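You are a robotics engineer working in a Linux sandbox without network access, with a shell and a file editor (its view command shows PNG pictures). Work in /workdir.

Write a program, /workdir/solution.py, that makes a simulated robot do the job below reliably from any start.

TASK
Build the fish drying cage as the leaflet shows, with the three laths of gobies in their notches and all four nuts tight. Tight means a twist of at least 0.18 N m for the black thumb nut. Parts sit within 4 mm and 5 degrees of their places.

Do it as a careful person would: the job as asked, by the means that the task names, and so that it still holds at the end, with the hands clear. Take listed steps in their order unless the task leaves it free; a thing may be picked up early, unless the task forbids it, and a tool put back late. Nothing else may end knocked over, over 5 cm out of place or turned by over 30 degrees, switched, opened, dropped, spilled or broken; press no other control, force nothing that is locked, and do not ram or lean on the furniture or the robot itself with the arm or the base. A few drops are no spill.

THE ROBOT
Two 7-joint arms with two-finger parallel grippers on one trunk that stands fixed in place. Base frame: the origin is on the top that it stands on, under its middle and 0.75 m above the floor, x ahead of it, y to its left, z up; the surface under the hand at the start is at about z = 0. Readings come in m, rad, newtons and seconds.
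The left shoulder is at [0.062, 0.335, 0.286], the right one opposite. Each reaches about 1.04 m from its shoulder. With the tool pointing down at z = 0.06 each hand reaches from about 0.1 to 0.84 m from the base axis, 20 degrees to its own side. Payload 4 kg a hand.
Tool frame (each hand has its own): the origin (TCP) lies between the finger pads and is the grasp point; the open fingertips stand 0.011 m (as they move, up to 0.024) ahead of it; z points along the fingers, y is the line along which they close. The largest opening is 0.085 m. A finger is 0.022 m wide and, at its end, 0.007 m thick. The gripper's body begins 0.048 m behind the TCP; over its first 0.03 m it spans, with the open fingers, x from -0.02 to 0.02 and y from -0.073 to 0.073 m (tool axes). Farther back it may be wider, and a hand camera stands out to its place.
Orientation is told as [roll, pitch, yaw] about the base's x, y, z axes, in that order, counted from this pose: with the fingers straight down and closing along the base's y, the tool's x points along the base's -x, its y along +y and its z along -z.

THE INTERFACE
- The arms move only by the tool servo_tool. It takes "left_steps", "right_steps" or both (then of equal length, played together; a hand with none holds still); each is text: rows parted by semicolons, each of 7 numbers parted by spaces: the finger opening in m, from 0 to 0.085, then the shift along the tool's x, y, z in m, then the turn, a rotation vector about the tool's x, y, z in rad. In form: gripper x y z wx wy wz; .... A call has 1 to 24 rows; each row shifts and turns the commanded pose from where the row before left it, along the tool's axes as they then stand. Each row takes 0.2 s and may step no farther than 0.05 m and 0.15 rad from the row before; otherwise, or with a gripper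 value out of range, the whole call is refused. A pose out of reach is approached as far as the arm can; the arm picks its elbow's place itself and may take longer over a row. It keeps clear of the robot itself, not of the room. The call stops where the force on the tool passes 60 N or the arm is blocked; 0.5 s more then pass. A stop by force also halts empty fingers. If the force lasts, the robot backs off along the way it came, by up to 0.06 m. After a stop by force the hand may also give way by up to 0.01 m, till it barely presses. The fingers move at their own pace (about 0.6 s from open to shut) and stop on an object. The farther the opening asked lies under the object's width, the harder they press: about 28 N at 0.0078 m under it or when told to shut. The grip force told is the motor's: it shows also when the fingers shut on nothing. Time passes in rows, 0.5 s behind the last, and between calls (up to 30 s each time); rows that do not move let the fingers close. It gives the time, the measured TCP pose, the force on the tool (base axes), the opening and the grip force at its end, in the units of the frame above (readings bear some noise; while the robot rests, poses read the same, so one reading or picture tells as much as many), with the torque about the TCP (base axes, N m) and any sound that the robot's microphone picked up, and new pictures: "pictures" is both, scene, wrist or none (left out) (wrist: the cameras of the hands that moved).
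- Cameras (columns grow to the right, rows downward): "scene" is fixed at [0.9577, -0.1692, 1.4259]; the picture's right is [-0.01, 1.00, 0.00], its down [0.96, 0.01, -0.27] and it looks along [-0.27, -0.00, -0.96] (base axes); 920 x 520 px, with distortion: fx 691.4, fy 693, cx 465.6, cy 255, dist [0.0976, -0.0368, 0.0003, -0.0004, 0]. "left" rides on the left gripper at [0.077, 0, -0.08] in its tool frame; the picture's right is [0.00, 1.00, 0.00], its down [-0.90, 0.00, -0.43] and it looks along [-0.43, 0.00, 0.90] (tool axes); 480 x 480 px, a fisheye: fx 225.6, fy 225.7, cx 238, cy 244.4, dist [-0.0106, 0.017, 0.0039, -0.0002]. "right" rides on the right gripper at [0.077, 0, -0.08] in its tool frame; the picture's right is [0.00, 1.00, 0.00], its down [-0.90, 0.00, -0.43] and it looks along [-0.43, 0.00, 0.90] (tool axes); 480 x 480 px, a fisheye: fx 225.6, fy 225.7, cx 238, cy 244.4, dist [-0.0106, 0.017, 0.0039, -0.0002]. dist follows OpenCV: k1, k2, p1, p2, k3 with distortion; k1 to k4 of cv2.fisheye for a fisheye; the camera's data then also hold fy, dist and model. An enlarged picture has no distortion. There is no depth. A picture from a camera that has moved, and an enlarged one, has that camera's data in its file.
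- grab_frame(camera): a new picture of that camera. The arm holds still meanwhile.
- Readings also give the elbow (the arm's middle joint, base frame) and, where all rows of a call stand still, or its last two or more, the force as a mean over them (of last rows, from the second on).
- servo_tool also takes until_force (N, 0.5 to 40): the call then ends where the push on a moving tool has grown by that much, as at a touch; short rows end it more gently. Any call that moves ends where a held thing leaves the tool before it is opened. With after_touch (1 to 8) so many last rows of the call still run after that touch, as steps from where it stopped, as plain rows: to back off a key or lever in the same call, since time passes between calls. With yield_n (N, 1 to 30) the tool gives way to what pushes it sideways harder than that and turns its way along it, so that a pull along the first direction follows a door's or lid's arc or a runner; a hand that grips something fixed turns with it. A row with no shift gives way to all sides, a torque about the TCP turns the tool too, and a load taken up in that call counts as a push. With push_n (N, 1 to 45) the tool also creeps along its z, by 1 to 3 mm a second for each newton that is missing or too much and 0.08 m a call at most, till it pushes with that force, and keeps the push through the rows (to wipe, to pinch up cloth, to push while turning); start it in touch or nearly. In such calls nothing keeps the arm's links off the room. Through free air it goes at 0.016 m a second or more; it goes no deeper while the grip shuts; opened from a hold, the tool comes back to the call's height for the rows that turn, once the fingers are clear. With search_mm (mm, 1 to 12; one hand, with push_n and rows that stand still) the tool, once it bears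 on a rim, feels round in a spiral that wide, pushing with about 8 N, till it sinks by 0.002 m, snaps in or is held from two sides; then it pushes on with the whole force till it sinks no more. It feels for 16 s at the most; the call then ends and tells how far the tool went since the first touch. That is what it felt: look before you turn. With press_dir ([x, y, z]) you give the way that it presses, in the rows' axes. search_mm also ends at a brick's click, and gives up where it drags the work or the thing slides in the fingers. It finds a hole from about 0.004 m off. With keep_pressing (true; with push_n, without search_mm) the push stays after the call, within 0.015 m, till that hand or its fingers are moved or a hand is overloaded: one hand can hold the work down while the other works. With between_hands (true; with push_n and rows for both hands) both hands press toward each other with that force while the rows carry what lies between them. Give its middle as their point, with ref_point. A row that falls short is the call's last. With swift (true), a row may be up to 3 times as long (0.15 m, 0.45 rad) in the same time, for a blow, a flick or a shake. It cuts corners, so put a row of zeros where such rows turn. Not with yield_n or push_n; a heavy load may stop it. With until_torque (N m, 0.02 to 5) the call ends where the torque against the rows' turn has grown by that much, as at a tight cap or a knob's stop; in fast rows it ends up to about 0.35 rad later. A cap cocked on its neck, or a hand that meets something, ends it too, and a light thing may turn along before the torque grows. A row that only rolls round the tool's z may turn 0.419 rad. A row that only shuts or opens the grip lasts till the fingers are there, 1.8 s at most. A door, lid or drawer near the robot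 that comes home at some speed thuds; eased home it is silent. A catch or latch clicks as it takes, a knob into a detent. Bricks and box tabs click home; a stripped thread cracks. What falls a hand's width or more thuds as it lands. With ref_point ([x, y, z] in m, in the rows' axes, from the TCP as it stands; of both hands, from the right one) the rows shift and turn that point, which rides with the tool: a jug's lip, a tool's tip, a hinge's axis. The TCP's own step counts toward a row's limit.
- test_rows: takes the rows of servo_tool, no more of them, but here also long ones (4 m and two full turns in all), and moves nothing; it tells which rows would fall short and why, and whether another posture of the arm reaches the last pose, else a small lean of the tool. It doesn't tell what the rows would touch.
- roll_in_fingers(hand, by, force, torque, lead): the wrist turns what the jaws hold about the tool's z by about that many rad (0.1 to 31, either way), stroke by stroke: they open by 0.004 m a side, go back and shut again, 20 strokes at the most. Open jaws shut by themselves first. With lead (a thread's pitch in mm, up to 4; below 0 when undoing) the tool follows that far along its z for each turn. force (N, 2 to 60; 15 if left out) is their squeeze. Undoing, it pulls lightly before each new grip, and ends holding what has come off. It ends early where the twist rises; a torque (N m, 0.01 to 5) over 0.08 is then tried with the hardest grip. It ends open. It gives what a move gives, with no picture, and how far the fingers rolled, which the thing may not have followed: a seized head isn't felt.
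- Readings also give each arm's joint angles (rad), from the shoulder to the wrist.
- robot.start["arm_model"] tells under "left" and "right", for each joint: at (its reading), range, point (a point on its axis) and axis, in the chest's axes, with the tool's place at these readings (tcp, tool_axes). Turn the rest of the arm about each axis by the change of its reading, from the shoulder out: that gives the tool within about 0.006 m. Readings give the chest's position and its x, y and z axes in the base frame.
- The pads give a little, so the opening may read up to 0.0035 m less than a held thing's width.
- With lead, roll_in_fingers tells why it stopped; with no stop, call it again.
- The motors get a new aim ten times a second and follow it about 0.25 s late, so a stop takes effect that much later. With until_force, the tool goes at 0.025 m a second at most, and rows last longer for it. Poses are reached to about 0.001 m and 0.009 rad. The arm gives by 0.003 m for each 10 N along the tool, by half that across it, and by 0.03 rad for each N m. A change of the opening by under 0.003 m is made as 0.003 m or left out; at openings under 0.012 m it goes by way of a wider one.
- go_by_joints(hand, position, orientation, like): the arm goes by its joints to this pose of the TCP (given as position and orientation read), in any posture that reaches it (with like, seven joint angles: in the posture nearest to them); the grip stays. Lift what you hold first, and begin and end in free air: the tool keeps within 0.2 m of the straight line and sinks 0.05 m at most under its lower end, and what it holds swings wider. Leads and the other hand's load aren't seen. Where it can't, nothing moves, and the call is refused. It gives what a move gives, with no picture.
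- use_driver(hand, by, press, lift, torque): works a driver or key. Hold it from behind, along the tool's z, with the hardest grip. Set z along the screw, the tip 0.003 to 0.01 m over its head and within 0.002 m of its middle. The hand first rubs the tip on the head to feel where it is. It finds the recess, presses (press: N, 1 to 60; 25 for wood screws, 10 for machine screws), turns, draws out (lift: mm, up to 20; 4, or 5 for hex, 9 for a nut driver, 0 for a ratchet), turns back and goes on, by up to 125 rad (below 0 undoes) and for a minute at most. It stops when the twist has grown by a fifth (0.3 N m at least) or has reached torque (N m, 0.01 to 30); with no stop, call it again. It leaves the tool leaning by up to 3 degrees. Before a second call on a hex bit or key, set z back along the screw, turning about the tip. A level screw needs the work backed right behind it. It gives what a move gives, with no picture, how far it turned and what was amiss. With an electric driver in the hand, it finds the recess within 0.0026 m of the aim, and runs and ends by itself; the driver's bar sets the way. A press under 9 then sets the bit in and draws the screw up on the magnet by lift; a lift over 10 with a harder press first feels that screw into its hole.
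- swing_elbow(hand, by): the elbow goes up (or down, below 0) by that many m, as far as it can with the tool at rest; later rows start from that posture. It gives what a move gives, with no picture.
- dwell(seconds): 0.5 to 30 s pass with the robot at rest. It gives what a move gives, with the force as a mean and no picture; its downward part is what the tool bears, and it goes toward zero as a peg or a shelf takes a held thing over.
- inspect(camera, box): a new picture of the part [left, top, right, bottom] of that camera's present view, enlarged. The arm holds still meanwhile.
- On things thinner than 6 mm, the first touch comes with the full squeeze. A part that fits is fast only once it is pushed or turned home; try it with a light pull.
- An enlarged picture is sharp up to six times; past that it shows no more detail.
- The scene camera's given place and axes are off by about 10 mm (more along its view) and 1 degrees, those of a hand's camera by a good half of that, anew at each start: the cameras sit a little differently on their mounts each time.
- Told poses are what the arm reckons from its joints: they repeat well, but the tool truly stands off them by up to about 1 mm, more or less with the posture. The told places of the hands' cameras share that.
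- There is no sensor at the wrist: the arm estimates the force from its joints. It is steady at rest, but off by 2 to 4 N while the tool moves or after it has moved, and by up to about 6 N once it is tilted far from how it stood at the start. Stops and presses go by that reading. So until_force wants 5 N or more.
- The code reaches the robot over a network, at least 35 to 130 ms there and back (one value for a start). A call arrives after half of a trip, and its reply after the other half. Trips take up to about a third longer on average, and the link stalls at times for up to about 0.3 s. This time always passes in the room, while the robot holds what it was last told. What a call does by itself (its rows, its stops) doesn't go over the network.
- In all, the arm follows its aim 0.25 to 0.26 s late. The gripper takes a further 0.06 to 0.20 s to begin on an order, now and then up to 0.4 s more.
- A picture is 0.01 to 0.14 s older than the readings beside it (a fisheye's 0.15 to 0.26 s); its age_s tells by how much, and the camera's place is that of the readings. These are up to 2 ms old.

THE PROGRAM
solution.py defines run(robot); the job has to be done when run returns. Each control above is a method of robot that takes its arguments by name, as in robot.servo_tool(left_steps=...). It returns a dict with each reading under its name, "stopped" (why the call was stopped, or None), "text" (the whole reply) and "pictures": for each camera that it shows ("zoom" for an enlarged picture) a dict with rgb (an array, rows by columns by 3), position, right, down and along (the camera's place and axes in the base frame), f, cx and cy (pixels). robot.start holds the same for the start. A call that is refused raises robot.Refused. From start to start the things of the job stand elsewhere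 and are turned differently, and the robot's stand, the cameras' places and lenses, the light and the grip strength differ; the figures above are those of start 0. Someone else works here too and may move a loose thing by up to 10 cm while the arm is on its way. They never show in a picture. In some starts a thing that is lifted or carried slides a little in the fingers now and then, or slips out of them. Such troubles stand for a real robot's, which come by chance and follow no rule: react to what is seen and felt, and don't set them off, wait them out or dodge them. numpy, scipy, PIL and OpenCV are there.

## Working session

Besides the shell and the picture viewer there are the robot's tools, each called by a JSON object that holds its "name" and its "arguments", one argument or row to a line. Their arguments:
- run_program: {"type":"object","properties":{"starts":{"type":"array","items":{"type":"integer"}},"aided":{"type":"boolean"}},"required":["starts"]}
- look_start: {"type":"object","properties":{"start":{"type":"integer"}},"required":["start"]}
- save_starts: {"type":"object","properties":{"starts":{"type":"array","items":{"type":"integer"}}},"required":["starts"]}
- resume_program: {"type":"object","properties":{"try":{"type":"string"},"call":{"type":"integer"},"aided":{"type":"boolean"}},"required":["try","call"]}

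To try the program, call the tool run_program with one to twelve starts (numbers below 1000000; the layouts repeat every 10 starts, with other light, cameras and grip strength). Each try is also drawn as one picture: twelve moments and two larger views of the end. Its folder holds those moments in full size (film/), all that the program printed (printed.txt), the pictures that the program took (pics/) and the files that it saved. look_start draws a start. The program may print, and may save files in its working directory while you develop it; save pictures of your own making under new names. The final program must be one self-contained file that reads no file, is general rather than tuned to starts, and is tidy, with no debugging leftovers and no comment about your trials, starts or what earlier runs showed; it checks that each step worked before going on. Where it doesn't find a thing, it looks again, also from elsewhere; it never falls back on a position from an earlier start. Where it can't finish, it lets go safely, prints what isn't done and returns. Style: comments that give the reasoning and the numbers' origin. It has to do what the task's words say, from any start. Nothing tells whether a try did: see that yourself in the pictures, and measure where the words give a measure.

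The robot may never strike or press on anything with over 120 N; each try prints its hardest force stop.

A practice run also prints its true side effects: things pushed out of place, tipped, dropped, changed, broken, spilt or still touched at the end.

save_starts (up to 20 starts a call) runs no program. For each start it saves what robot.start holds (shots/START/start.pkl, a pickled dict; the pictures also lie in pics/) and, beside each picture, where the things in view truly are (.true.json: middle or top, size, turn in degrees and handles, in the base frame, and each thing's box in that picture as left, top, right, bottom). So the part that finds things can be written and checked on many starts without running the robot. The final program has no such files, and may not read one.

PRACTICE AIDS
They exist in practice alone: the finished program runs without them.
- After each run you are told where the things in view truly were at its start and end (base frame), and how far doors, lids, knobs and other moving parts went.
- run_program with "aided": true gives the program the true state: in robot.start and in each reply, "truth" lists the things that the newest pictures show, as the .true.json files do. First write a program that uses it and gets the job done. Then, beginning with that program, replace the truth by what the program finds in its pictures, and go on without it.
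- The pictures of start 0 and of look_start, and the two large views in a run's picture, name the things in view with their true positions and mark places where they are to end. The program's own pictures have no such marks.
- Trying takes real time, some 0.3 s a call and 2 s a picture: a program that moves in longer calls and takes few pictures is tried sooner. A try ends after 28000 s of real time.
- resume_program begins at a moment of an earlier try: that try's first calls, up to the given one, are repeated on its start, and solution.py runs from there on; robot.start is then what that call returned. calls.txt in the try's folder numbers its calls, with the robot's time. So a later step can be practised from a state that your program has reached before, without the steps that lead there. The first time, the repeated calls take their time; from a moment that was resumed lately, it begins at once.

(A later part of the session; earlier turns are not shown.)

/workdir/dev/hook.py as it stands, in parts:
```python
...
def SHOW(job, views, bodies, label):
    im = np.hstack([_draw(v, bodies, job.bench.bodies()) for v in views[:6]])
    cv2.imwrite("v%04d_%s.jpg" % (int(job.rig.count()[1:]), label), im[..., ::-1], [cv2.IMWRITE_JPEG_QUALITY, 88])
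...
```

{"name": "run_program", "arguments": {
  "starts": [71,72,73,74,75,76,78,79,80,81,82,83],
  "aided": true
}}

```text
start 71: the program ran to its end; ended at 1913 s after 900 calls; force stops 0; side effects: none; picture: runs/018_start71/film.png
truly, at the start (base frame, m): grooved post middle [0.608, -0.08, 0.076], turned 90.0 degrees; grooved post middle [0.608, -0.01, 0.076], turned 180.0 degrees; grooved post middle [0.608, 0.06, 0.076], turned 90.0 degrees; grooved post middle [0.608, 0.13, 0.076], turned 180.0 degrees; long gauze panel middle [0.424, -0.265, 0.074], turned 90.0 degrees; long gauze panel middle [0.499, -0.265, 0.074], turned 90.0 degrees; short gauze panel middle [0.572, -0.245, 0.075], turned 90.0 degrees; short gauze panel middle [0.647, -0.245, 0.075], turned 90.0 degrees; lath of gobies middle [0.675, 0.31, 0.07], turned 180.0 degrees; lath of gobies middle [0.63, 0.31, 0.07], turned 180.0 degrees; lath of gobies middle [0.585, 0.31, 0.07], turned 180.0 degrees; cage roof middle [0.46, 0.31, 0.025], turned 90.0 degrees; black thumb nut middle [0.67, -0.08, 0.016], turned 90.0 degrees; black thumb nut middle [0.67, -0.01, 0.016], turned 90.0 degrees; black thumb nut middle [0.67, 0.06, 0.016], turned 90.0 degrees; black thumb nut middle [0.67, 0.13, 0.016], turned 90.0 degrees
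truly, at the end (base frame, m): grooved post middle [0.533, -0.076, 0.095], turned 90.0 degrees; grooved post middle [0.406, 0.126, 0.095], turned -91.0 degrees; grooved post middle [0.403, -0.074, 0.095], turned -1.0 degrees; grooved post middle [0.536, 0.123, 0.095], turned 178.0 degrees; long gauze panel middle [0.534, 0.024, 0.095], turned 89.0 degrees; short gauze panel middle [0.467, -0.075, 0.095], turned -1.0 degrees; short gauze panel middle [0.47, 0.125, 0.095], turned -1.0 degrees; lath of gobies middle [0.468, 0.024, 0.107], turned -91.0 degrees; lath of gobies middle [0.468, -0.03, 0.107], turned -91.0 degrees; cage roof middle [0.468, 0.024, 0.179], turned 89.0 degrees; black thumb nut middle [0.533, -0.076, 0.18], turned 48.0 degrees; black thumb nut middle [0.403, -0.075, 0.18], turned -174.0 degrees; black thumb nut middle [0.406, 0.125, 0.18], turned -162.0 degrees; black thumb nut middle [0.536, 0.124, 0.18], turned -10.0 degrees; scrap tray middle [0.565, -0.645, 0.014], turned 90.0 degrees; fish drying cage leaflet middle [0.247, 0.331, 0.133], turned 93.0 degrees
The cage is built and all four nuts are tight.
real s 3287 cpu 195 {'servo_tool': 1058, 'go_by_joints': 12, 'grab_frame': 353, 'inspect': 255, 'roll_in_fingers': 1256, 'swing_elbow': 1} calls 901

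start 72: the program ran to its end; ended at 1900 s after 903 calls; force stops 0; side effects: none; picture: runs/018_start72/film.png
truly, at the start (base frame, m): grooved post middle [0.608, -0.08, 0.076], turned 90.0 degrees; grooved post middle [0.608, -0.01, 0.076], turned 180.0 degrees; grooved post middle [0.608, 0.06, 0.076], turned 90.0 degrees; grooved post middle [0.608, 0.13, 0.076], turned 180.0 degrees; long gauze panel middle [0.424, -0.265, 0.074], turned 90.0 degrees; long gauze panel middle [0.499, -0.265, 0.074], turned 90.0 degrees; short gauze panel middle [0.572, -0.245, 0.075], turned 90.0 degrees; short gauze panel middle [0.647, -0.245, 0.075], turned 90.0 degrees; lath of gobies middle [0.675, 0.31, 0.07], turned 180.0 degrees; lath of gobies middle [0.63, 0.31, 0.07], turned 180.0 degrees; lath of gobies middle [0.585, 0.31, 0.07], turned 180.0 degrees; cage roof middle [0.46, 0.31, 0.025], turned 90.0 degrees; black thumb nut middle [0.67, -0.08, 0.016], turned 90.0 degrees; black thumb nut middle [0.67, -0.01, 0.016], turned 90.0 degrees; black thumb nut middle [0.67, 0.06, 0.016], turned 90.0 degrees; black thumb nut middle [0.67, 0.13, 0.016], turned 90.0 degrees
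truly, at the end (base frame, m): grooved post middle [0.535, -0.075, 0.095], turned 92.0 degrees; grooved post middle [0.405, -0.076, 0.095], turned 0.0 degrees; grooved post middle [0.535, 0.124, 0.095], turned -178.0 degrees; long gauze panel middle [0.534, 0.024, 0.095], turned 90.0 degrees; short gauze panel middle [0.469, 0.124, 0.095], turned 0.0 degrees; short gauze panel middle [0.47, -0.075, 0.095], turned 0.0 degrees; lath of gobies middle [0.469, 0.024, 0.107], turned -90.0 degrees; lath of gobies middle [0.469, -0.032, 0.107], turned -90.0 degrees; cage roof middle [0.469, 0.023, 0.179], turned 90.0 degrees; black thumb nut middle [0.405, -0.075, 0.18], turned -1.0 degrees; black thumb nut middle [0.535, -0.075, 0.18], turned 20.0 degrees; black thumb nut middle [0.405, 0.125, 0.18], turned -87.0 degrees; black thumb nut middle [0.535, 0.125, 0.18], turned 27.0 degrees; scrap tray middle [0.565, -0.645, 0.014], turned 90.0 degrees; hand seamer leaflet middle [0.291, -0.875, 0.133], turned 90.0 degrees; fish drying cage leaflet middle [0.236, 0.261, 0.133], turned 85.0 degrees
The cage is built and all four nuts are tight.
real s 3343 cpu 198 {'servo_tool': 1094, 'go_by_joints': 10, 'grab_frame': 353, 'inspect': 253, 'roll_in_fingers': 1235, 'swing_elbow': 1} calls 904

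start 73: the program ran to its end; ended at 1928 s after 984 calls; force stops 0; side effects: none; picture: runs/018_start73/film.png
truly, at the start (base frame, m): grooved post middle [0.608, -0.28, 0.076], turned 90.0 degrees; grooved post middle [0.608, -0.21, 0.076], turned 180.0 degrees; grooved post middle [0.608, -0.14, 0.076], turned 90.0 degrees; grooved post middle [0.608, -0.07, 0.076], turned 180.0 degrees; long gauze panel middle [0.423, -0.465, 0.074], turned 90.0 degrees; long gauze panel middle [0.498, -0.465, 0.074], turned 90.0 degrees; short gauze panel middle [0.572, -0.445, 0.075], turned 90.0 degrees; short gauze panel middle [0.647, -0.445, 0.075], turned 90.0 degrees; lath of gobies middle [0.675, 0.11, 0.07], turned 180.0 degrees; lath of gobies middle [0.63, 0.11, 0.07], turned 180.0 degrees; lath of gobies middle [0.585, 0.11, 0.07], turned 180.0 degrees; cage roof middle [0.46, 0.11, 0.025], turned 90.0 degrees; black thumb nut middle [0.67, -0.28, 0.016], turned 90.0 degrees; black thumb nut middle [0.67, -0.21, 0.016], turned 90.0 degrees; black thumb nut middle [0.67, -0.14, 0.016], turned 90.0 degrees; black thumb nut middle [0.67, -0.07, 0.016], turned 90.0 degrees
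truly, at the end (base frame, m): grooved post middle [0.54, -0.276, 0.095], turned 91.0 degrees; grooved post middle [0.538, -0.077, 0.095], turned 179.0 degrees; grooved post middle [0.41, -0.278, 0.095], turned 1.0 degrees; grooved post middle [0.408, -0.078, 0.095], turned -90.0 degrees; long gauze panel middle [0.409, -0.178, 0.095], turned -89.0 degrees; long gauze panel middle [0.538, -0.177, 0.095], turned -89.0 degrees; short gauze panel middle [0.474, -0.078, 0.095], turned -179.0 degrees; short gauze panel middle [0.475, -0.278, 0.095], turned -179.0 degrees; lath of gobies middle [0.472, -0.178, 0.107], turned -90.0 degrees; lath of gobies middle [0.473, -0.232, 0.107], turned 90.0 degrees; lath of gobies middle [0.472, -0.124, 0.107], turned -89.0 degrees; cage roof middle [0.474, -0.177, 0.179], turned 91.0 degrees; black thumb nut middle [0.538, -0.077, 0.18], turned -2.0 degrees; black thumb nut middle [0.541, -0.277, 0.18], turned -90.0 degrees; black thumb nut middle [0.411, -0.278, 0.18], turned -168.0 degrees; black thumb nut middle [0.408, -0.078, 0.18], turned -161.0 degrees
Setback: a pose is out of reach
The cage is built and all four nuts are tight.
real s 3332 cpu 210 {'servo_tool': 1091, 'go_by_joints': 10, 'grab_frame': 365, 'inspect': 255, 'roll_in_fingers': 1230, 'swing_elbow': 18} calls 985

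start 74: the program ran to its end; ended at 766 s after 618 calls; force stops 0; side effects: none; picture: runs/018_start74/film.png
truly, at the start (base frame, m): grooved post middle [0.608, -0.28, 0.076], turned 90.0 degrees; grooved post middle [0.608, -0.21, 0.076], turned 180.0 degrees; grooved post middle [0.608, -0.14, 0.076], turned 90.0 degrees; grooved post middle [0.608, -0.07, 0.076], turned 180.0 degrees; long gauze panel middle [0.423, -0.465, 0.074], turned 90.0 degrees; long gauze panel middle [0.498, -0.465, 0.074], turned 90.0 degrees; short gauze panel middle [0.572, -0.445, 0.075], turned 90.0 degrees; short gauze panel middle [0.647, -0.445, 0.075], turned 90.0 degrees; lath of gobies middle [0.675, 0.11, 0.07], turned 180.0 degrees; lath of gobies middle [0.63, 0.11, 0.07], turned 180.0 degrees; lath of gobies middle [0.585, 0.11, 0.07], turned 180.0 degrees; cage roof middle [0.46, 0.11, 0.025], turned 90.0 degrees; black thumb nut middle [0.67, -0.28, 0.016], turned 90.0 degrees; black thumb nut middle [0.67, -0.21, 0.016], turned 90.0 degrees; black thumb nut middle [0.67, -0.14, 0.016], turned 90.0 degrees; black thumb nut middle [0.67, -0.07, 0.016], turned 90.0 degrees
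truly, at the end (base frame, m): grooved post middle [0.538, -0.275, 0.096], turned 88.0 degrees; grooved post middle [0.538, -0.075, 0.096], turned 180.0 degrees; grooved post middle [0.408, -0.274, 0.096], turned -2.0 degrees; grooved post middle [0.408, -0.075, 0.096], turned -90.0 degrees; long gauze panel middle [0.408, -0.174, 0.095], turned -90.0 degrees; long gauze panel middle [0.538, -0.175, 0.095], turned -90.0 degrees; short gauze panel middle [0.473, -0.074, 0.095], turned 180.0 degrees; short gauze panel middle [0.473, -0.274, 0.095], turned -180.0 degrees; lath of gobies middle [0.472, -0.228, 0.107], turned 90.0 degrees; lath of gobies middle [0.473, -0.174, 0.107], turned -90.0 degrees; lath of gobies middle [0.473, -0.12, 0.107], turned -90.0 degrees; cage roof middle [0.447, 0.083, 0.025], turned 90.0 degrees; black thumb nut middle [0.67, -0.28, 0.016], turned 90.0 degrees; black thumb nut middle [0.67, -0.21, 0.016], turned 90.0 degrees; black thumb nut middle [0.67, -0.14, 0.016], turned 90.0 degrees; black thumb nut middle [0.67, -0.07, 0.016], turned 90.0 degrees
Setback: the fingers met something on the way to the roof
AttributeError: 'Bench' object has no attribute 'bench'
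real s 1544 cpu 164 {'servo_tool': 778, 'go_by_joints': 10, 'grab_frame': 260, 'inspect': 190, 'swing_elbow': 1} calls 619

start 75: the program ran to its end; ended at 1225 s after 724 calls; force stops 0; side effects: none; picture: runs/018_start75/film.png
truly, at the start (base frame, m): grooved post middle [0.608, -0.28, 0.076], turned 90.0 degrees; grooved post middle [0.608, -0.21, 0.076], turned 180.0 degrees; grooved post middle [0.608, -0.14, 0.076], turned 90.0 degrees; grooved post middle [0.608, -0.07, 0.076], turned 180.0 degrees; long gauze panel middle [0.424, -0.465, 0.074], turned 90.0 degrees; long gauze panel middle [0.499, -0.465, 0.074], turned 90.0 degrees; short gauze panel middle [0.572, -0.445, 0.075], turned 90.0 degrees; short gauze panel middle [0.647, -0.445, 0.075], turned 90.0 degrees; lath of gobies middle [0.675, 0.11, 0.07], turned 180.0 degrees; lath of gobies middle [0.63, 0.11, 0.07], turned 180.0 degrees; lath of gobies middle [0.585, 0.11, 0.07], turned 180.0 degrees; cage roof middle [0.46, 0.11, 0.025], turned 90.0 degrees; black thumb nut middle [0.67, -0.28, 0.016], turned 90.0 degrees; black thumb nut middle [0.67, -0.21, 0.016], turned 90.0 degrees; black thumb nut middle [0.67, -0.14, 0.016], turned 90.0 degrees; black thumb nut middle [0.67, -0.07, 0.016], turned 90.0 degrees
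truly, at the end (base frame, m): grooved post middle [0.539, -0.274, 0.095], turned 92.0 degrees; grooved post middle [0.408, -0.076, 0.096], turned -90.0 degrees; grooved post middle [0.409, -0.275, 0.096], turned 0.0 degrees; grooved post middle [0.538, -0.075, 0.095], turned -180.0 degrees; long gauze panel middle [0.408, -0.175, 0.095], turned -90.0 degrees; long gauze panel middle [0.538, -0.174, 0.095], turned -90.0 degrees; short gauze panel middle [0.473, -0.075, 0.095], turned -179.0 degrees; short gauze panel middle [0.473, -0.275, 0.095], turned -180.0 degrees; lath of gobies middle [0.474, -0.229, 0.107], turned 90.0 degrees; lath of gobies middle [0.472, -0.174, 0.107], turned -89.0 degrees; lath of gobies middle [0.472, -0.12, 0.107], turned -90.0 degrees; cage roof middle [0.473, -0.175, 0.179], turned 90.0 degrees; black thumb nut middle [0.539, -0.075, 0.18], turned 98.0 degrees; black thumb nut middle [0.539, -0.275, 0.18], turned -126.0 degrees; black thumb nut middle [0.67, -0.14, 0.016], turned 90.0 degrees; black thumb nut middle [0.67, -0.07, 0.016], turned 90.0 degrees
Setback: a pose is out of reach
Setback: a pose is out of reach
Setback: a pose is out of reach
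Setback: a pose is out of reach
Setback: a pose is out of reach
Setback: a pose is out of reach
Setback: a pose is out of reach
Setback: a pose is out of reach
Not done: a nut is missing; a nut is missing; a nut is not known to be tight; a nut is not known to be tight
real s 2323 cpu 169 {'servo_tool': 883, 'go_by_joints': 11, 'grab_frame': 277, 'inspect': 214, 'roll_in_fingers': 578, 'swing_elbow': 5} calls 725

start 76: the program ran to its end; ended at 2036 s after 891 calls; force stops 0; side effects: none; picture: runs/018_start76/film.png
truly, at the start (base frame, m): grooved post middle [0.608, -0.08, 0.076], turned 90.0 degrees; grooved post middle [0.608, -0.01, 0.076], turned 180.0 degrees; grooved post middle [0.608, 0.06, 0.076], turned 90.0 degrees; grooved post middle [0.608, 0.13, 0.076], turned 180.0 degrees; long gauze panel middle [0.424, -0.265, 0.074], turned 90.0 degrees; long gauze panel middle [0.499, -0.265, 0.074], turned 90.0 degrees; short gauze panel middle [0.572, -0.245, 0.075], turned 90.0 degrees; short gauze panel middle [0.647, -0.245, 0.075], turned 90.0 degrees; lath of gobies middle [0.675, 0.31, 0.07], turned 180.0 degrees; lath of gobies middle [0.63, 0.31, 0.07], turned 180.0 degrees; lath of gobies middle [0.585, 0.31, 0.07], turned 180.0 degrees; cage roof middle [0.46, 0.31, 0.025], turned 90.0 degrees; black thumb nut middle [0.67, -0.08, 0.016], turned 90.0 degrees; black thumb nut middle [0.67, -0.01, 0.016], turned 90.0 degrees; black thumb nut middle [0.67, 0.06, 0.016], turned 90.0 degrees; black thumb nut middle [0.67, 0.13, 0.016], turned 90.0 degrees
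truly, at the end (base frame, m): grooved post middle [0.537, -0.075, 0.095], turned 91.0 degrees; grooved post middle [0.406, -0.075, 0.095], turned 0.0 degrees; grooved post middle [0.537, 0.125, 0.095], turned 179.0 degrees; long gauze panel middle [0.537, 0.025, 0.095], turned 90.0 degrees; short gauze panel middle [0.472, 0.125, 0.095], turned 0.0 degrees; short gauze panel middle [0.471, -0.075, 0.095], turned 0.0 degrees; lath of gobies middle [0.472, -0.031, 0.107], turned -90.0 degrees; lath of gobies middle [0.472, 0.025, 0.107], turned -89.0 degrees; cage roof middle [0.472, 0.025, 0.179], turned 90.0 degrees; black thumb nut middle [0.407, -0.074, 0.18], turned -167.0 degrees; black thumb nut middle [0.537, -0.075, 0.18], turned 1.0 degrees; black thumb nut middle [0.537, 0.125, 0.18], turned 43.0 degrees; black thumb nut middle [0.407, 0.126, 0.18], turned 13.0 degrees; scrap tray middle [0.565, -0.645, 0.014], turned 90.0 degrees; fish drying cage leaflet middle [0.245, 0.327, 0.133], turned 92.0 degrees; hand seamer leaflet middle [0.291, -0.875, 0.133], turned 90.0 degrees
The cage is built and all four nuts are tight.
real s 3466 cpu 199 {'servo_tool': 1074, 'go_by_joints': 13, 'grab_frame': 342, 'inspect': 252, 'roll_in_fingers': 1416, 'swing_elbow': 2} calls 892

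start 78: the program ran to its end; ended at 774 s after 625 calls; force stops 0; side effects: none; picture: runs/018_start78/film.png
truly, at the start (base frame, m): grooved post middle [0.608, -0.28, 0.076], turned 90.0 degrees; grooved post middle [0.608, -0.21, 0.076], turned 180.0 degrees; grooved post middle [0.608, -0.14, 0.076], turned 90.0 degrees; grooved post middle [0.608, -0.07, 0.076], turned 180.0 degrees; long gauze panel middle [0.423, -0.465, 0.074], turned 90.0 degrees; long gauze panel middle [0.498, -0.465, 0.074], turned 90.0 degrees; short gauze panel middle [0.572, -0.445, 0.075], turned 90.0 degrees; short gauze panel middle [0.647, -0.445, 0.075], turned 90.0 degrees; lath of gobies middle [0.675, 0.11, 0.07], turned 180.0 degrees; lath of gobies middle [0.63, 0.11, 0.07], turned 180.0 degrees; lath of gobies middle [0.585, 0.11, 0.07], turned 180.0 degrees; cage roof middle [0.46, 0.11, 0.025], turned 90.0 degrees; black thumb nut middle [0.67, -0.28, 0.016], turned 90.0 degrees; black thumb nut middle [0.67, -0.21, 0.016], turned 90.0 degrees; black thumb nut middle [0.67, -0.14, 0.016], turned 90.0 degrees; black thumb nut middle [0.67, -0.07, 0.016], turned 90.0 degrees
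truly, at the end (base frame, m): grooved post middle [0.537, -0.275, 0.096], turned 93.0 degrees; grooved post middle [0.537, -0.076, 0.096], turned 177.0 degrees; grooved post middle [0.408, -0.275, 0.096], turned 0.0 degrees; grooved post middle [0.407, -0.075, 0.096], turned -90.0 degrees; long gauze panel middle [0.408, -0.175, 0.095], turned -90.0 degrees; long gauze panel middle [0.537, -0.176, 0.095], turned -90.0 degrees; short gauze panel middle [0.472, -0.076, 0.095], turned 180.0 degrees; short gauze panel middle [0.473, -0.275, 0.095], turned 180.0 degrees; lath of gobies middle [0.473, -0.23, 0.107], turned 89.0 degrees; lath of gobies middle [0.472, -0.175, 0.107], turned 89.0 degrees; lath of gobies middle [0.472, -0.12, 0.107], turned -90.0 degrees; cage roof middle [0.451, 0.081, 0.025], turned 90.0 degrees; black thumb nut middle [0.67, -0.28, 0.016], turned 90.0 degrees; black thumb nut middle [0.67, -0.21, 0.016], turned 90.0 degrees; black thumb nut middle [0.67, -0.14, 0.016], turned 90.0 degrees; black thumb nut middle [0.67, -0.07, 0.016], turned 90.0 degrees
Setback: the roof has been moved
AttributeError: 'Bench' object has no attribute 'bench'
real s 1635 cpu 163 {'servo_tool': 805, 'go_by_joints': 12, 'grab_frame': 263, 'inspect': 192} calls 626

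start 79: the program ran to its end; ended at 2400 s after 1266 calls; force stops 0; side effects: none; picture: runs/018_start79/film.png
truly, at the start (base frame, m): grooved post middle [0.608, -0.28, 0.076], turned 90.0 degrees; grooved post middle [0.608, -0.21, 0.076], turned 180.0 degrees; grooved post middle [0.608, -0.14, 0.076], turned 90.0 degrees; grooved post middle [0.608, -0.07, 0.076], turned 180.0 degrees; long gauze panel middle [0.424, -0.465, 0.074], turned 90.0 degrees; long gauze panel middle [0.499, -0.465, 0.074], turned 90.0 degrees; short gauze panel middle [0.572, -0.445, 0.075], turned 90.0 degrees; short gauze panel middle [0.647, -0.445, 0.075], turned 90.0 degrees; lath of gobies middle [0.675, 0.11, 0.07], turned 180.0 degrees; lath of gobies middle [0.63, 0.11, 0.07], turned 180.0 degrees; lath of gobies middle [0.585, 0.11, 0.07], turned 180.0 degrees; cage roof middle [0.46, 0.11, 0.025], turned 90.0 degrees; black thumb nut middle [0.67, -0.28, 0.016], turned 90.0 degrees; black thumb nut middle [0.67, -0.21, 0.016], turned 90.0 degrees; black thumb nut middle [0.67, -0.14, 0.016], turned 90.0 degrees; black thumb nut middle [0.67, -0.07, 0.016], turned 90.0 degrees
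truly, at the end (base frame, m): grooved post middle [0.538, -0.275, 0.095], turned 89.0 degrees; grooved post middle [0.539, -0.075, 0.095], turned 179.0 degrees; grooved post middle [0.408, -0.274, 0.095], turned 0.0 degrees; grooved post middle [0.409, -0.074, 0.095], turned -92.0 degrees; long gauze panel middle [0.408, -0.174, 0.095], turned -90.0 degrees; long gauze panel middle [0.539, -0.175, 0.095], turned -90.0 degrees; short gauze panel middle [0.472, -0.274, 0.095], turned 179.0 degrees; short gauze panel middle [0.475, -0.074, 0.095], turned 179.0 degrees; lath of gobies middle [0.475, -0.119, 0.107], turned -90.0 degrees; cage roof middle [0.474, -0.174, 0.179], turned 89.0 degrees; black thumb nut middle [0.537, -0.275, 0.18], turned 34.0 degrees; black thumb nut middle [0.407, -0.274, 0.18], turned 9.0 degrees; black thumb nut middle [0.409, -0.074, 0.18], turned 102.0 degrees; black thumb nut middle [0.639, -0.002, 0.016], turned 86.0 degrees; cage floor middle [0.473, -0.175, 0.097], turned 89.0 degrees; fish board middle [0.535, -0.175, 0.058], turned 90.0 degrees
Setback: the nut has been moved
Setback: a nut is not to be seen
Setback: a nut is not to be seen
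Setback: a nut is not to be seen
AttributeError: 'Bench' object has no attribute 'bench'
real s 3893 cpu 420 {'servo_tool': 1626, 'go_by_joints': 12, 'grab_frame': 437, 'inspect': 322, 'roll_in_fingers': 903, 'swing_elbow': 14} calls 1267

start 80: the program ran to its end; ended at 815 s after 615 calls; force stops 0; side effects: none; picture: runs/018_start80/film.png
truly, at the start (base frame, m): grooved post middle [0.608, -0.28, 0.076], turned 90.0 degrees; grooved post middle [0.608, -0.21, 0.076], turned 180.0 degrees; grooved post middle [0.608, -0.14, 0.076], turned 90.0 degrees; grooved post middle [0.608, -0.07, 0.076], turned 180.0 degrees; long gauze panel middle [0.424, -0.465, 0.074], turned 90.0 degrees; long gauze panel middle [0.499, -0.465, 0.074], turned 90.0 degrees; short gauze panel middle [0.572, -0.445, 0.075], turned 90.0 degrees; short gauze panel middle [0.647, -0.445, 0.075], turned 90.0 degrees; lath of gobies middle [0.675, 0.11, 0.07], turned 180.0 degrees; lath of gobies middle [0.63, 0.11, 0.07], turned 180.0 degrees; lath of gobies middle [0.585, 0.11, 0.07], turned 180.0 degrees; cage roof middle [0.46, 0.11, 0.025], turned 90.0 degrees; black thumb nut middle [0.67, -0.28, 0.016], turned 90.0 degrees; black thumb nut middle [0.67, -0.21, 0.016], turned 90.0 degrees; black thumb nut middle [0.67, -0.14, 0.016], turned 90.0 degrees; black thumb nut middle [0.67, -0.07, 0.016], turned 90.0 degrees
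truly, at the end (base frame, m): grooved post middle [0.538, -0.274, 0.096], turned 88.0 degrees; grooved post middle [0.538, -0.075, 0.096], turned 178.0 degrees; grooved post middle [0.409, -0.275, 0.096], turned -1.0 degrees; grooved post middle [0.408, -0.075, 0.096], turned -90.0 degrees; long gauze panel middle [0.538, -0.175, 0.095], turned -90.0 degrees; long gauze panel middle [0.409, -0.176, 0.095], turned -90.0 degrees; short gauze panel middle [0.472, -0.075, 0.095], turned -180.0 degrees; short gauze panel middle [0.473, -0.275, 0.095], turned -180.0 degrees; lath of gobies middle [0.473, -0.174, 0.107], turned -89.0 degrees; lath of gobies middle [0.473, -0.231, 0.107], turned 91.0 degrees; lath of gobies middle [0.473, -0.121, 0.107], turned -89.0 degrees; cage roof middle [0.468, 0.138, 0.025], turned 90.0 degrees; black thumb nut middle [0.67, -0.28, 0.016], turned 90.0 degrees; black thumb nut middle [0.67, -0.21, 0.016], turned 90.0 degrees; black thumb nut middle [0.67, -0.14, 0.016], turned 90.0 degrees; black thumb nut middle [0.67, -0.07, 0.016], turned 90.0 degrees
Setback: the roof has been moved
AttributeError: 'Bench' object has no attribute 'bench'
real s 1645 cpu 164 {'servo_tool': 805, 'go_by_joints': 11, 'grab_frame': 267, 'inspect': 205, 'swing_elbow': 1} calls 616

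start 81: the program ran to its end; ended at 703 s after 535 calls; force stops 0; side effects: none; picture: runs/018_start81/film.png
truly, at the start (base frame, m): grooved post middle [0.608, -0.08, 0.076], turned 90.0 degrees; grooved post middle [0.608, -0.01, 0.076], turned 180.0 degrees; grooved post middle [0.608, 0.06, 0.076], turned 90.0 degrees; grooved post middle [0.608, 0.13, 0.076], turned 180.0 degrees; long gauze panel middle [0.424, -0.265, 0.074], turned 90.0 degrees; long gauze panel middle [0.499, -0.265, 0.074], turned 90.0 degrees; short gauze panel middle [0.572, -0.245, 0.075], turned 90.0 degrees; short gauze panel middle [0.647, -0.245, 0.075], turned 90.0 degrees; lath of gobies middle [0.675, 0.31, 0.07], turned 180.0 degrees; lath of gobies middle [0.63, 0.31, 0.07], turned 180.0 degrees; lath of gobies middle [0.585, 0.31, 0.07], turned 180.0 degrees; cage roof middle [0.46, 0.31, 0.025], turned 90.0 degrees; black thumb nut middle [0.67, -0.08, 0.016], turned 90.0 degrees; black thumb nut middle [0.67, -0.01, 0.016], turned 90.0 degrees; black thumb nut middle [0.67, 0.06, 0.016], turned 90.0 degrees; black thumb nut middle [0.67, 0.13, 0.016], turned 90.0 degrees
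truly, at the end (base frame, m): grooved post middle [0.538, -0.09, 0.096], turned 81.0 degrees; grooved post middle [0.433, 0.123, 0.096], turned -97.0 degrees; grooved post middle [0.408, -0.075, 0.096], turned -7.0 degrees; grooved post middle [0.56, 0.108, 0.096], turned 176.0 degrees; long gauze panel middle [0.42, 0.025, 0.095], turned 83.0 degrees; long gauze panel middle [0.222, -0.367, 0.003], turned 99.0 degrees; short gauze panel middle [0.497, 0.115, 0.095], turned -7.0 degrees; short gauze panel middle [0.473, -0.082, 0.095], turned -7.0 degrees; lath of gobies middle [0.675, 0.31, 0.07], turned 180.0 degrees; lath of gobies middle [0.63, 0.31, 0.07], turned 180.0 degrees; lath of gobies middle [0.585, 0.31, 0.07], turned 180.0 degrees; cage roof middle [0.46, 0.31, 0.025], turned 90.0 degrees; black thumb nut middle [0.67, -0.08, 0.016], turned 90.0 degrees; black thumb nut middle [0.67, -0.01, 0.016], turned 90.0 degrees; black thumb nut middle [0.67, 0.06, 0.016], turned 90.0 degrees; black thumb nut middle [0.67, 0.13, 0.016], turned 90.0 degrees
Setback: the base is not where it was
Setback: the long panel slipped out of the right hand
AttributeError: 'Bench' object has no attribute 'bench'
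real s 1548 cpu 140 {'servo_tool': 813, 'go_by_joints': 11, 'grab_frame': 252, 'inspect': 156, 'swing_elbow': 1} calls 536

start 82: the program ran to its end; ended at 543 s after 434 calls; force stops 0; side effects: none; picture: runs/018_start82/film.png
truly, at the start (base frame, m): grooved post middle [0.608, -0.08, 0.076], turned 90.0 degrees; grooved post middle [0.608, -0.01, 0.076], turned 180.0 degrees; grooved post middle [0.608, 0.06, 0.076], turned 90.0 degrees; grooved post middle [0.608, 0.13, 0.076], turned 180.0 degrees; long gauze panel middle [0.424, -0.265, 0.074], turned 90.0 degrees; long gauze panel middle [0.499, -0.265, 0.074], turned 90.0 degrees; short gauze panel middle [0.572, -0.245, 0.075], turned 90.0 degrees; short gauze panel middle [0.647, -0.245, 0.075], turned 90.0 degrees; lath of gobies middle [0.675, 0.31, 0.07], turned 180.0 degrees; lath of gobies middle [0.63, 0.31, 0.07], turned 180.0 degrees; lath of gobies middle [0.585, 0.31, 0.07], turned 180.0 degrees; cage roof middle [0.46, 0.31, 0.025], turned 90.0 degrees; black thumb nut middle [0.67, -0.08, 0.016], turned 90.0 degrees; black thumb nut middle [0.67, -0.01, 0.016], turned 90.0 degrees; black thumb nut middle [0.67, 0.06, 0.016], turned 90.0 degrees; black thumb nut middle [0.67, 0.13, 0.016], turned 90.0 degrees
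truly, at the end (base frame, m): grooved post middle [0.42, -0.078, 0.096], turned 4.0 degrees; grooved post middle [0.608, -0.01, 0.076], turned 180.0 degrees; grooved post middle [0.608, 0.06, 0.076], turned 90.0 degrees; grooved post middle [0.538, 0.129, 0.096], turned -177.0 degrees; long gauze panel middle [0.425, -0.265, 0.074], turned 90.0 degrees; long gauze panel middle [0.5, -0.265, 0.074], turned 90.0 degrees; short gauze panel middle [0.572, -0.245, 0.075], turned 90.0 degrees; short gauze panel middle [0.647, -0.245, 0.075], turned 90.0 degrees; lath of gobies middle [0.675, 0.31, 0.07], turned 180.0 degrees; lath of gobies middle [0.63, 0.31, 0.07], turned 180.0 degrees; lath of gobies middle [0.585, 0.31, 0.07], turned 180.0 degrees; cage roof middle [0.46, 0.31, 0.025], turned 90.0 degrees; black thumb nut middle [0.67, -0.08, 0.016], turned 90.0 degrees; black thumb nut middle [0.67, -0.01, 0.016], turned 90.0 degrees; black thumb nut middle [0.67, 0.06, 0.016], turned 90.0 degrees; black thumb nut middle [0.67, 0.13, 0.016], turned 90.0 degrees
Setback: the post does not sit
REFUSED go_by_joints it found no way there; nothing moved
Setback: go_by_joints was refused: it found no way there; nothing moved
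Setback: the post is not where it was
AttributeError: 'Bench' object has no attribute 'bench'
real s 1107 cpu 109 {'servo_tool': 485, 'go_by_joints': 65, 'grab_frame': 201, 'inspect': 116} calls 435

start 83: the program ran to its end; ended at 1284 s after 807 calls; force stops 0; side effects: none; picture: runs/018_start83/film.png
truly, at the start (base frame, m): grooved post middle [0.608, -0.28, 0.076], turned 90.0 degrees; grooved post middle [0.608, -0.21, 0.076], turned 180.0 degrees; grooved post middle [0.608, -0.14, 0.076], turned 90.0 degrees; grooved post middle [0.608, -0.07, 0.076], turned 180.0 degrees; long gauze panel middle [0.423, -0.465, 0.074], turned 90.0 degrees; long gauze panel middle [0.498, -0.465, 0.074], turned 90.0 degrees; short gauze panel middle [0.572, -0.445, 0.075], turned 90.0 degrees; short gauze panel middle [0.647, -0.445, 0.075], turned 90.0 degrees; lath of gobies middle [0.675, 0.11, 0.07], turned 180.0 degrees; lath of gobies middle [0.63, 0.11, 0.07], turned 180.0 degrees; lath of gobies middle [0.585, 0.11, 0.07], turned 180.0 degrees; cage roof middle [0.46, 0.11, 0.025], turned 90.0 degrees; black thumb nut middle [0.67, -0.28, 0.016], turned 90.0 degrees; black thumb nut middle [0.67, -0.21, 0.016], turned 90.0 degrees; black thumb nut middle [0.67, -0.14, 0.016], turned 90.0 degrees; black thumb nut middle [0.67, -0.07, 0.016], turned 90.0 degrees
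truly, at the end (base frame, m): grooved post middle [0.536, -0.276, 0.095], turned 88.0 degrees; grooved post middle [0.409, -0.074, 0.096], turned -92.0 degrees; grooved post middle [0.406, -0.274, 0.095], turned -1.0 degrees; grooved post middle [0.539, -0.076, 0.096], turned 178.0 degrees; long gauze panel middle [0.407, -0.174, 0.095], turned -91.0 degrees; long gauze panel middle [0.538, -0.176, 0.095], turned -91.0 degrees; short gauze panel middle [0.472, -0.274, 0.095], turned 179.0 degrees; short gauze panel middle [0.473, -0.075, 0.095], turned 179.0 degrees; lath of gobies middle [0.473, -0.175, 0.107], turned -91.0 degrees; lath of gobies middle [0.472, -0.229, 0.107], turned 89.0 degrees; lath of gobies middle [0.473, -0.121, 0.107], turned -91.0 degrees; cage roof middle [0.474, -0.175, 0.179], turned 89.0 degrees; black thumb nut middle [0.536, -0.276, 0.18], turned 59.0 degrees; black thumb nut middle [0.406, -0.274, 0.18], turned 66.0 degrees; black thumb nut middle [0.67, -0.14, 0.016], turned 90.0 degrees; black thumb nut middle [0.67, -0.07, 0.016], turned 90.0 degrees
Setback: a pose is out of reach
Setback: a pose is out of reach
Setback: a pose is out of reach
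Setback: a pose is out of reach
Setback: a pose is out of reach
Setback: a pose is out of reach
Setback: a pose is out of reach
Setback: a pose is out of reach
Not done: a nut is missing; a nut is missing; a nut is not known to be tight; a nut is not known to be tight
real s 2393 cpu 173 {'servo_tool': 932, 'go_by_joints': 10, 'grab_frame': 322, 'inspect': 229, 'roll_in_fingers': 549, 'swing_elbow': 4} calls 808
```

```bash
cd /workdir; sed -i 's/    im = np.hstack(\[_draw(v, bodies, job.bench.bodies())/    im = np.hstack([_draw(v, bodies, getattr(job, "bench", job).bodies())/' dev/hook.py; for s in 75 83 73; do echo == $s; grep -n -B7 -A3 "SETBACK" runs/018_start$s/notes.txt | cut -c1-420 | head -32; done
```

```text
== 75
398-   base 0.76 [ 472.2 -175.3   28.9] 1578
399-   refit 0.88 0.88 [ 0.2 -0.3  0.3  0.   0.   0. ] [ 0.2 -0.3  0.3  0.   0.  -0. ]
400-#702    placed nut share 0.88 [ 0.2 -0.3  0.3  0.   0.   0. ]
401-== state 702 t 1202.7 fill
402-plan 
403-   elbow [305.3 -45.6 290.2 144.   10.8 126.2 -15.7]
404-   elbow [303.  -66.1 254.3 121.6  36.3 136.8 -45.9]
405:SETBACK #710 a pose is out of reach
406:SETBACK #712 a pose is out of reach
407:SETBACK #714 a pose is out of reach
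408:SETBACK #716 a pose is out of reach
409:SETBACK #718 a pose is out of reach
410:SETBACK #720 a pose is out of reach
411:SETBACK #722 a pose is out of reach
412-cwd /workdir/runs/018_start75
== 83
479-   base 0.84 [ 472.5 -174.7   28.9] 1560
480-   refit 0.90 0.90 [-0.7 -0.1  0.5 -0.   0.  -0. ] [-0.7 -0.1  0.5 -0.   0.  -0. ]
481-#785    placed nut share 0.90 [-0.7 -0.1  0.5 -0.   0.  -0. ]
482-== state 785 t 1262.2 fill
483-plan 
484-   elbow [261.5 -19.7 241.  185.9  14.1 114.3 -25.8]
485-   elbow [299.8 -67.7 247.8 121.1  40.1 138.4 -48.7]
486:SETBACK #793 a pose is out of reach
487:SETBACK #795 a pose is out of reach
488:SETBACK #797 a pose is out of reach
489:SETBACK #799 a pose is out of reach
490:SETBACK #801 a pose is out of reach
491:SETBACK #803 a pose is out of reach
492:SETBACK #805 a pose is out of reach
493-cwd /workdir/runs/018_start83
== 73
```

```bash
cd /workdir; echo == 81; grep -n -B32 -A22 "SETBACK" runs/018_start81/notes.txt | cut -c1-260 | head -90
```

```text
== 81
268-   call 439 servo_tool STOP stopped in row 12 (right hand): touch | t: 545.8
269-#439    peck True [-0.9 -0.1  0.   1.1 -5.2  2.4] [ 0.3 -0.2  1. ]
270-   home True [ -0.9   0.2 135.    1.1  -5.2   2.4] [ 0.3 -0.2  1. ]
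271-   levelled at 120.95230021080408
272-   refit 0.81 0.81 [-0.1 -0.1  0.8  1.4 -0.4  2.9] [-0.1 -0.1  0.8  1.4 -0.4  2.9]
273-   refit 0.80 0.80 [-0.  -0.2  0.2  0.7 -0.1  1.5] [-0.  -0.2  0.2  0.7 -0.1  1.5]
274-   base 0.72 [471.7  24.8  28.3] 1559
275-   miss [-2.3  1.9 -1.9 11.7  3.9  8.1]
276-   miss [ 0.1  1.4  0.1 11.3  3.9 -0.7]
277-   miss [ 0.6  0.  -0.2 -0.6  1.5 -0.7]
278-   miss [-0.1 -1.1 -0.3 -0.6  2.  -0.9]
279-   call 453 servo_tool STOP stopped in row 14 (right hand): touch | t: 561.6
280-#453    peck True [ 0.9 -1.2 -4.3 -2.1  7.2  1.7] [-1.5 -0.2  2.1]
281-   home True [  0.9  -0.9 130.7  -2.1   7.2   1.7] [-1.5 -0.2  2.1]
282-   levelled at 120.77047693965746
283-   refit 0.84 0.84 [-0.2 -0.1  0.8 -1.2 -0.3 -0.1] [-0.2 -0.1  0.8 -1.2 -0.3 -0.1]
284-   refit 0.83 0.83 [-0.  -0.   0.1 -0.6 -0.1  0.1] [-0.  -0.   0.1 -0.6 -0.1  0.1]
285-   base 0.69 [471.6  24.8  28.3] 1559
286-   miss [ 1.9 -3.4 -0.1 -8.6 -2.  -8.5]
287-   miss [-0.4 -2.  -0.1 -8.8 -2.1  0.2]
288-   miss [-0.7  1.  -0.3  3.3 -0.1  0.2]
289-   miss [-0.   0.6 -0.5  3.4  0.3 -0.1]
290-#467    peck False [ 0.5  0.7 -6.   0.2  2.7  1.7] [-1.7  1.   2.7]
291-   miss [ 5.9  1.9 -0.  -0.1 -8.8  6.5]
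292-   miss [ 1.2  1.   0.7  3.7 -4.3  7.7]
293-   miss [ 0.3  0.4  0.3  5.  -3.8  7.3]
294-   call 474 servo_tool STOP stopped in row 3 (right hand): touch | t: 585.9
295-   home True [-1.7 -0.3 58.9 -1.2 19.6  8.7] [-2.5  3.4  2.5]
296-   levelled at 120.33456722321917
297-   refit 0.60 0.62 [ 0.4  0.1  3.4  2.3 -1.  -1.4] [ 0.   0.1 11.   2.6 -0.3 -1.5]
298-   refit 0.63 0.57 [-0.1  0.1  0.4  1.3  0.  -1.1] [-0.1  0.1 11.1  1.3 -0.4 -1.3]
299-   base 0.40 [474.   24.3  28.3] 1564
300:SETBACK #480 the base is not where it was
301-   base 0.35 [479.8  21.9  28.3] 1516
302-   base 0.58 [484.   17.5  28.3] 1454
303-== state 499 t 623.2 fill
304-plan 
305-   call 501 servo_tool STOP stopped in row 8 (right hand): the held thing left the tool; the commanded pose is now the measured one | t: 642.3 / heard: thud
306:SETBACK #501 the long panel slipped out of the right hand
307-   cands [80.8 80.7 80.7 80.6 80.6 80.5 80.5 80.5]
308-   fits [(-127, 26), (940, 89), (940, 89)]
309-   fits [(941, 89), (429, 59)]
310-#519 guess long panel 0.89 [ 288.4 -357.4    3.4]
311-   cands [89.6 89.6 89.6 89.6 89.5 89.5 89.5 89.5]
312-   fits [(1715, 81), (1715, 81)]
313-   fits [(1716, 81), (1078, 63)]
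314-#535 close long panel 0.81 (array([ 222.7, -367.3,    4.1]), 90)
315-Traceback (most recent call last):
316-  File "solution.py", line 2165, in run
317-    try: fn(L)
318-         ~~^^^
319-  File "solution.py", line 2133, in run
320-    job.build()
321-    ~~~~~~~~~^^
322-  File "solution.py", line 2102, in build
323-    self.recover(setbacks)
324-    ~~~~~~~~~~~~^^^^^^^^^^
325-  File "solution.py", line 2090, in recover
326-    self.bench.search(everywhere=setbacks in (2, 4))
327-    ~~~~~~~~~~~~~~~~~^^^^^^^^^^^^^^^^^^^^^^^^^^^^^^^
328-  File "solution.py", line 1382, in search
```

```bash
cd /workdir; sed -n 236,268p runs/018_start81/notes.txt | cut -c1-220; cat dev/truth.py; python3 dev/truth.py 018_start81 "long" 395 505 | cut -c1-200 | head -50; ls runs/018_start81/*.jpg | tail -8
```

```text
   miss [-0.1  1.7 -0.3  7.5  2.9 -5.3]
   miss [ 0.   0.8 -0.3  1.1  4.1  2.8]
   miss [ 0.1 -0.  -0.4  1.7  2.9  2.3]
   call 405 servo_tool STOP stopped in row 9 (right hand): touch | t: 505.0
#405    peck True [-0.4 -0.9  4.3 -1.   6.1  3.6] [0.2 1.5 1.8]
   home True [ -0.4  -0.5 139.3  -1.    6.1   3.6] [0.2 1.5 1.8]
   levelled at 125.17916493264505
   refit 0.78 0.77 [-1.3  0.2  2.4 -1.7 -1.1  6.3] [-0.4  0.   8.8 -3.2  0.3  3.9]
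   refit 0.85 0.85 [-0.1 -0.1  0.3 -0.4 -0.1  2.6] [-0.1 -0.1  0.3 -0.4 -0.1  2.6]
   base 0.72 [472.1  25.   28.3] 1562
   miss [ -1.4   0.1  -2.4  -1.6  -2.4 -16.1]
   miss [-0.   0.5 -0.8 -0.8 -2.5  1.5]
   call 415 servo_tool STOP stopped in row 8 (right hand): touch | t: 517.0
#415    peck True [-0.2 -1.6  7.2 -5.1 -1.7  2.3] [-0.3  1.3 -0.4]
   home True [ -0.2  -1.3 142.2  -5.1  -1.7   2.3] [-0.3  1.3 -0.4]
   levelled at 120.67868811589713
   refit 0.83 0.83 [-0.2 -0.2  1.3  0.9 -0.7  3.9] [-0.2 -0.2  1.3  0.9 -0.7  3.9]
   refit 0.86 0.86 [-0.  -0.2  0.  -0.4 -0.2  1.2] [-0.  -0.2  0.  -0.4 -0.2  1.2]
   base 0.73 [471.8  25.   28.3] 1562
   miss [-1.9 -1.2 -1.4  0.3  4.7  6.5]
   miss [ 0.  -0.3 -0.3  0.2  4.8 -1.9]
   call 425 servo_tool STOP stopped in row 11 (right hand): touch | t: 530.0
#425    peck True [ 1.3 -0.2  0.8 -0.6  6.1 -2.6] [ 1.   0.6 -0.1]
   home True [  1.3   0.2 135.8  -0.6   6.1  -2.6] [ 1.   0.6 -0.1]
   levelled at 120.75962813966102
   refit 0.83 0.83 [-0.3 -0.1  1.7 -0.7 -0.5  3.8] [-0.3 -0.1  1.7 -0.7 -0.5  3.8]
   refit 0.86 0.86 [-0.  -0.1  0.2 -0.7 -0.   1.1] [-0.  -0.1  0.2 -0.7 -0.   1.1]
   base 0.71 [471.9  25.   28.3] 1561
   miss [  2.4   2.1  -1.9   1.6  -6.8 -15. ]
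   miss [ 0.2 -0.7  0.4 -0.2  5.6  2.6]
   miss [ 0.3 -1.   0.1 -5.7 -1.8  2.8]
   miss [ 0.6  0.7 -0.1  2.2 -6.9  2.9]
   call 439 servo_tool STOP stopped in row 12 (right hand): touch | t: 545.8
import sys; sys.path.insert(0,'/workdir/dev')
from replay import *
# usage: truth.py run name first last : changes of the named things' true places
run=sys.argv[1]; log=load_log(run); name=sys.argv[2]; a,b=int(sys.argv[3]),int(sys.argv[4]); last=None
for j in range(a,min(b,len(log))):
    n,k,r=log[j]
    t=[(tuple(int(round(v*1000)) for v in x['centre']),x.get('yaw'),x.get('tilt')) for x in r.get("truth") or [] if name in x['name']]
    h=[(s[0],[int(round(v*1000)) for v in r[s+'_position']],round(r[s+'_opening']*1000)) for s in('left','right') if s+'_steps' in k or k.get('hand')==s or k.get('camera')==s] if 'left_position' in r else ''
    new=[x for x in t if last is None or x not in last]
    print(j,n[:5],r.get('t'),h,new if new else '', (r.get('stopped') or '')[:60])
    if t: last=t
395 servo 497.1 [('r', [537, 23, 304], 6)] [((408, 26, 95), 90.0, 0), ((539, 21, 234), 91.0, 4)] 
396 grab_ None   
397 inspe None   
398 grab_ None  [((539, 22, 233), 91.0, 4)] 
399 servo 499.8 [('r', [536, 25, 305], 6)] [((536, 23, 235), 89.0, 3)] 
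400 grab_ None   
401 servo 501.2 [('r', [536, 25, 305], 6)] [((536, 24, 235), 89.0, 3)] 
402 grab_ None   
403 servo 502.5 [('r', [537, 25, 305], 6)] [((537, 23, 235), 89.0, 3)] 
404 grab_ None   
405 servo 505.0 [('r', [537, 25, 294], 6)] [((538, 24, 224), 89.0, 3)] stopped in row 9 (right hand): the force on the tool changed
406 servo 506.2 [('r', [537, 24, 305], 6)] [((538, 23, 235), 89.0, 3)] 
407 servo 507.0 [('r', [545, 24, 305], 6)] [((545, 23, 235), 89.0, 3)] 
408 servo 510.8 [('r', [544, 27, 280], 6)] [((544, 17, 212), 89.0, 13)] 
409 servo 512.3 [('r', [538, 24, 306], 6)] [((538, 14, 238), 89.0, 13)] 
410 grab_ None   
411 inspe None  [((538, 14, 237), 89.0, 13)] 
412 grab_ None   
413 servo 514.7 [('r', [538, 25, 307], 6)] [((538, 16, 239), 90.0, 13)] 
414 grab_ None   
415 servo 517.0 [('r', [538, 25, 300], 6)] [((538, 14, 233), 90.0, 15)] stopped in row 8 (right hand): the force on the tool changed
416 servo 518.2 [('r', [538, 25, 308], 6)] [((538, 14, 240), 90.0, 15)] 
417 servo 519.2 [('r', [544, 26, 308], 6)] [((545, 15, 241), 91.0, 15)] 
418 servo 523.0 [('r', [545, 26, 279], 6)] [((545, 14, 211), 90.0, 15)] 
419 servo 524.4 [('r', [538, 25, 308], 6)] [((538, 14, 241), 90.0, 15)] 
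420 grab_ None   
421 inspe None  [((538, 14, 240), 90.0, 15)] 
422 grab_ None  [((538, 14, 241), 90.0, 15)] 
423 servo 527.0 [('r', [536, 27, 309], 6)] [((537, 16, 241), 90.0, 15)] 
424 grab_ None   
425 servo 530.0 [('r', [537, 28, 295], 6)] [((537, 15, 228), 90.0, 17)] stopped in row 11 (right hand): the force on the tool change
426 servo 531.2 [('r', [536, 27, 309], 6)] [((536, 15, 242), 90.0, 16)] 
427 servo 532.0 [('r', [543, 27, 309], 6)] [((543, 14, 242), 90.0, 16)] 
428 servo 535.8 [('r', [544, 27, 280], 6)] [((544, 15, 213), 90.0, 16)] 
429 servo 537.3 [('r', [536, 26, 310], 6)] [((536, 14, 243), 90.0, 16)] 
430 grab_ None  [((536, 14, 242), 90.0, 16)] 
431 inspe None   
432 grab_ None   
433 servo 540.0 [('r', [539, 26, 311], 6)] [((539, 13, 245), 90.0, 17)] 
434 grab_ None   
435 servo 541.3 [('r', [538, 25, 311], 6)] [((539, 12, 245), 90.0, 17)] 
436 grab_ None   
437 servo 542.7 [('r', [538, 25, 311], 6)] [((538, 12, 244), 91.0, 16)] 
438 grab_ None   
439 servo 545.8 [('r', [537, 24, 296], 6)] [((537, 11, 229), 90.0, 17)] stopped in row 12 (right hand): the force on the tool change
440 servo 547.0 [('r', [537, 26, 310], 6)] [((537, 12, 244), 91.0, 18)] 
441 servo 547.8 [('r', [544, 26, 310], 6)] [((544, 12, 243), 91.0, 18)] 
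442 servo 551.4 [('r', [545, 26, 282], 6)] [((544, 12, 216), 91.0, 18)] 
443 servo 552.8 [('r', [538, 25, 310], 6)] [((537, 12, 243), 91.0, 18)] 
444 grab_ None   
runs/018_start81/v0334_held.jpg
runs/018_start81/v0338_far.jpg
runs/018_start81/v0341_hover.jpg
runs/018_start81/v0362_placed.jpg
runs/018_start81/v0369_pick.jpg
runs/018_start81/v0376_held.jpg
runs/018_start81/v0380_far.jpg
runs/018_start81/v0383_hover.jpg
```

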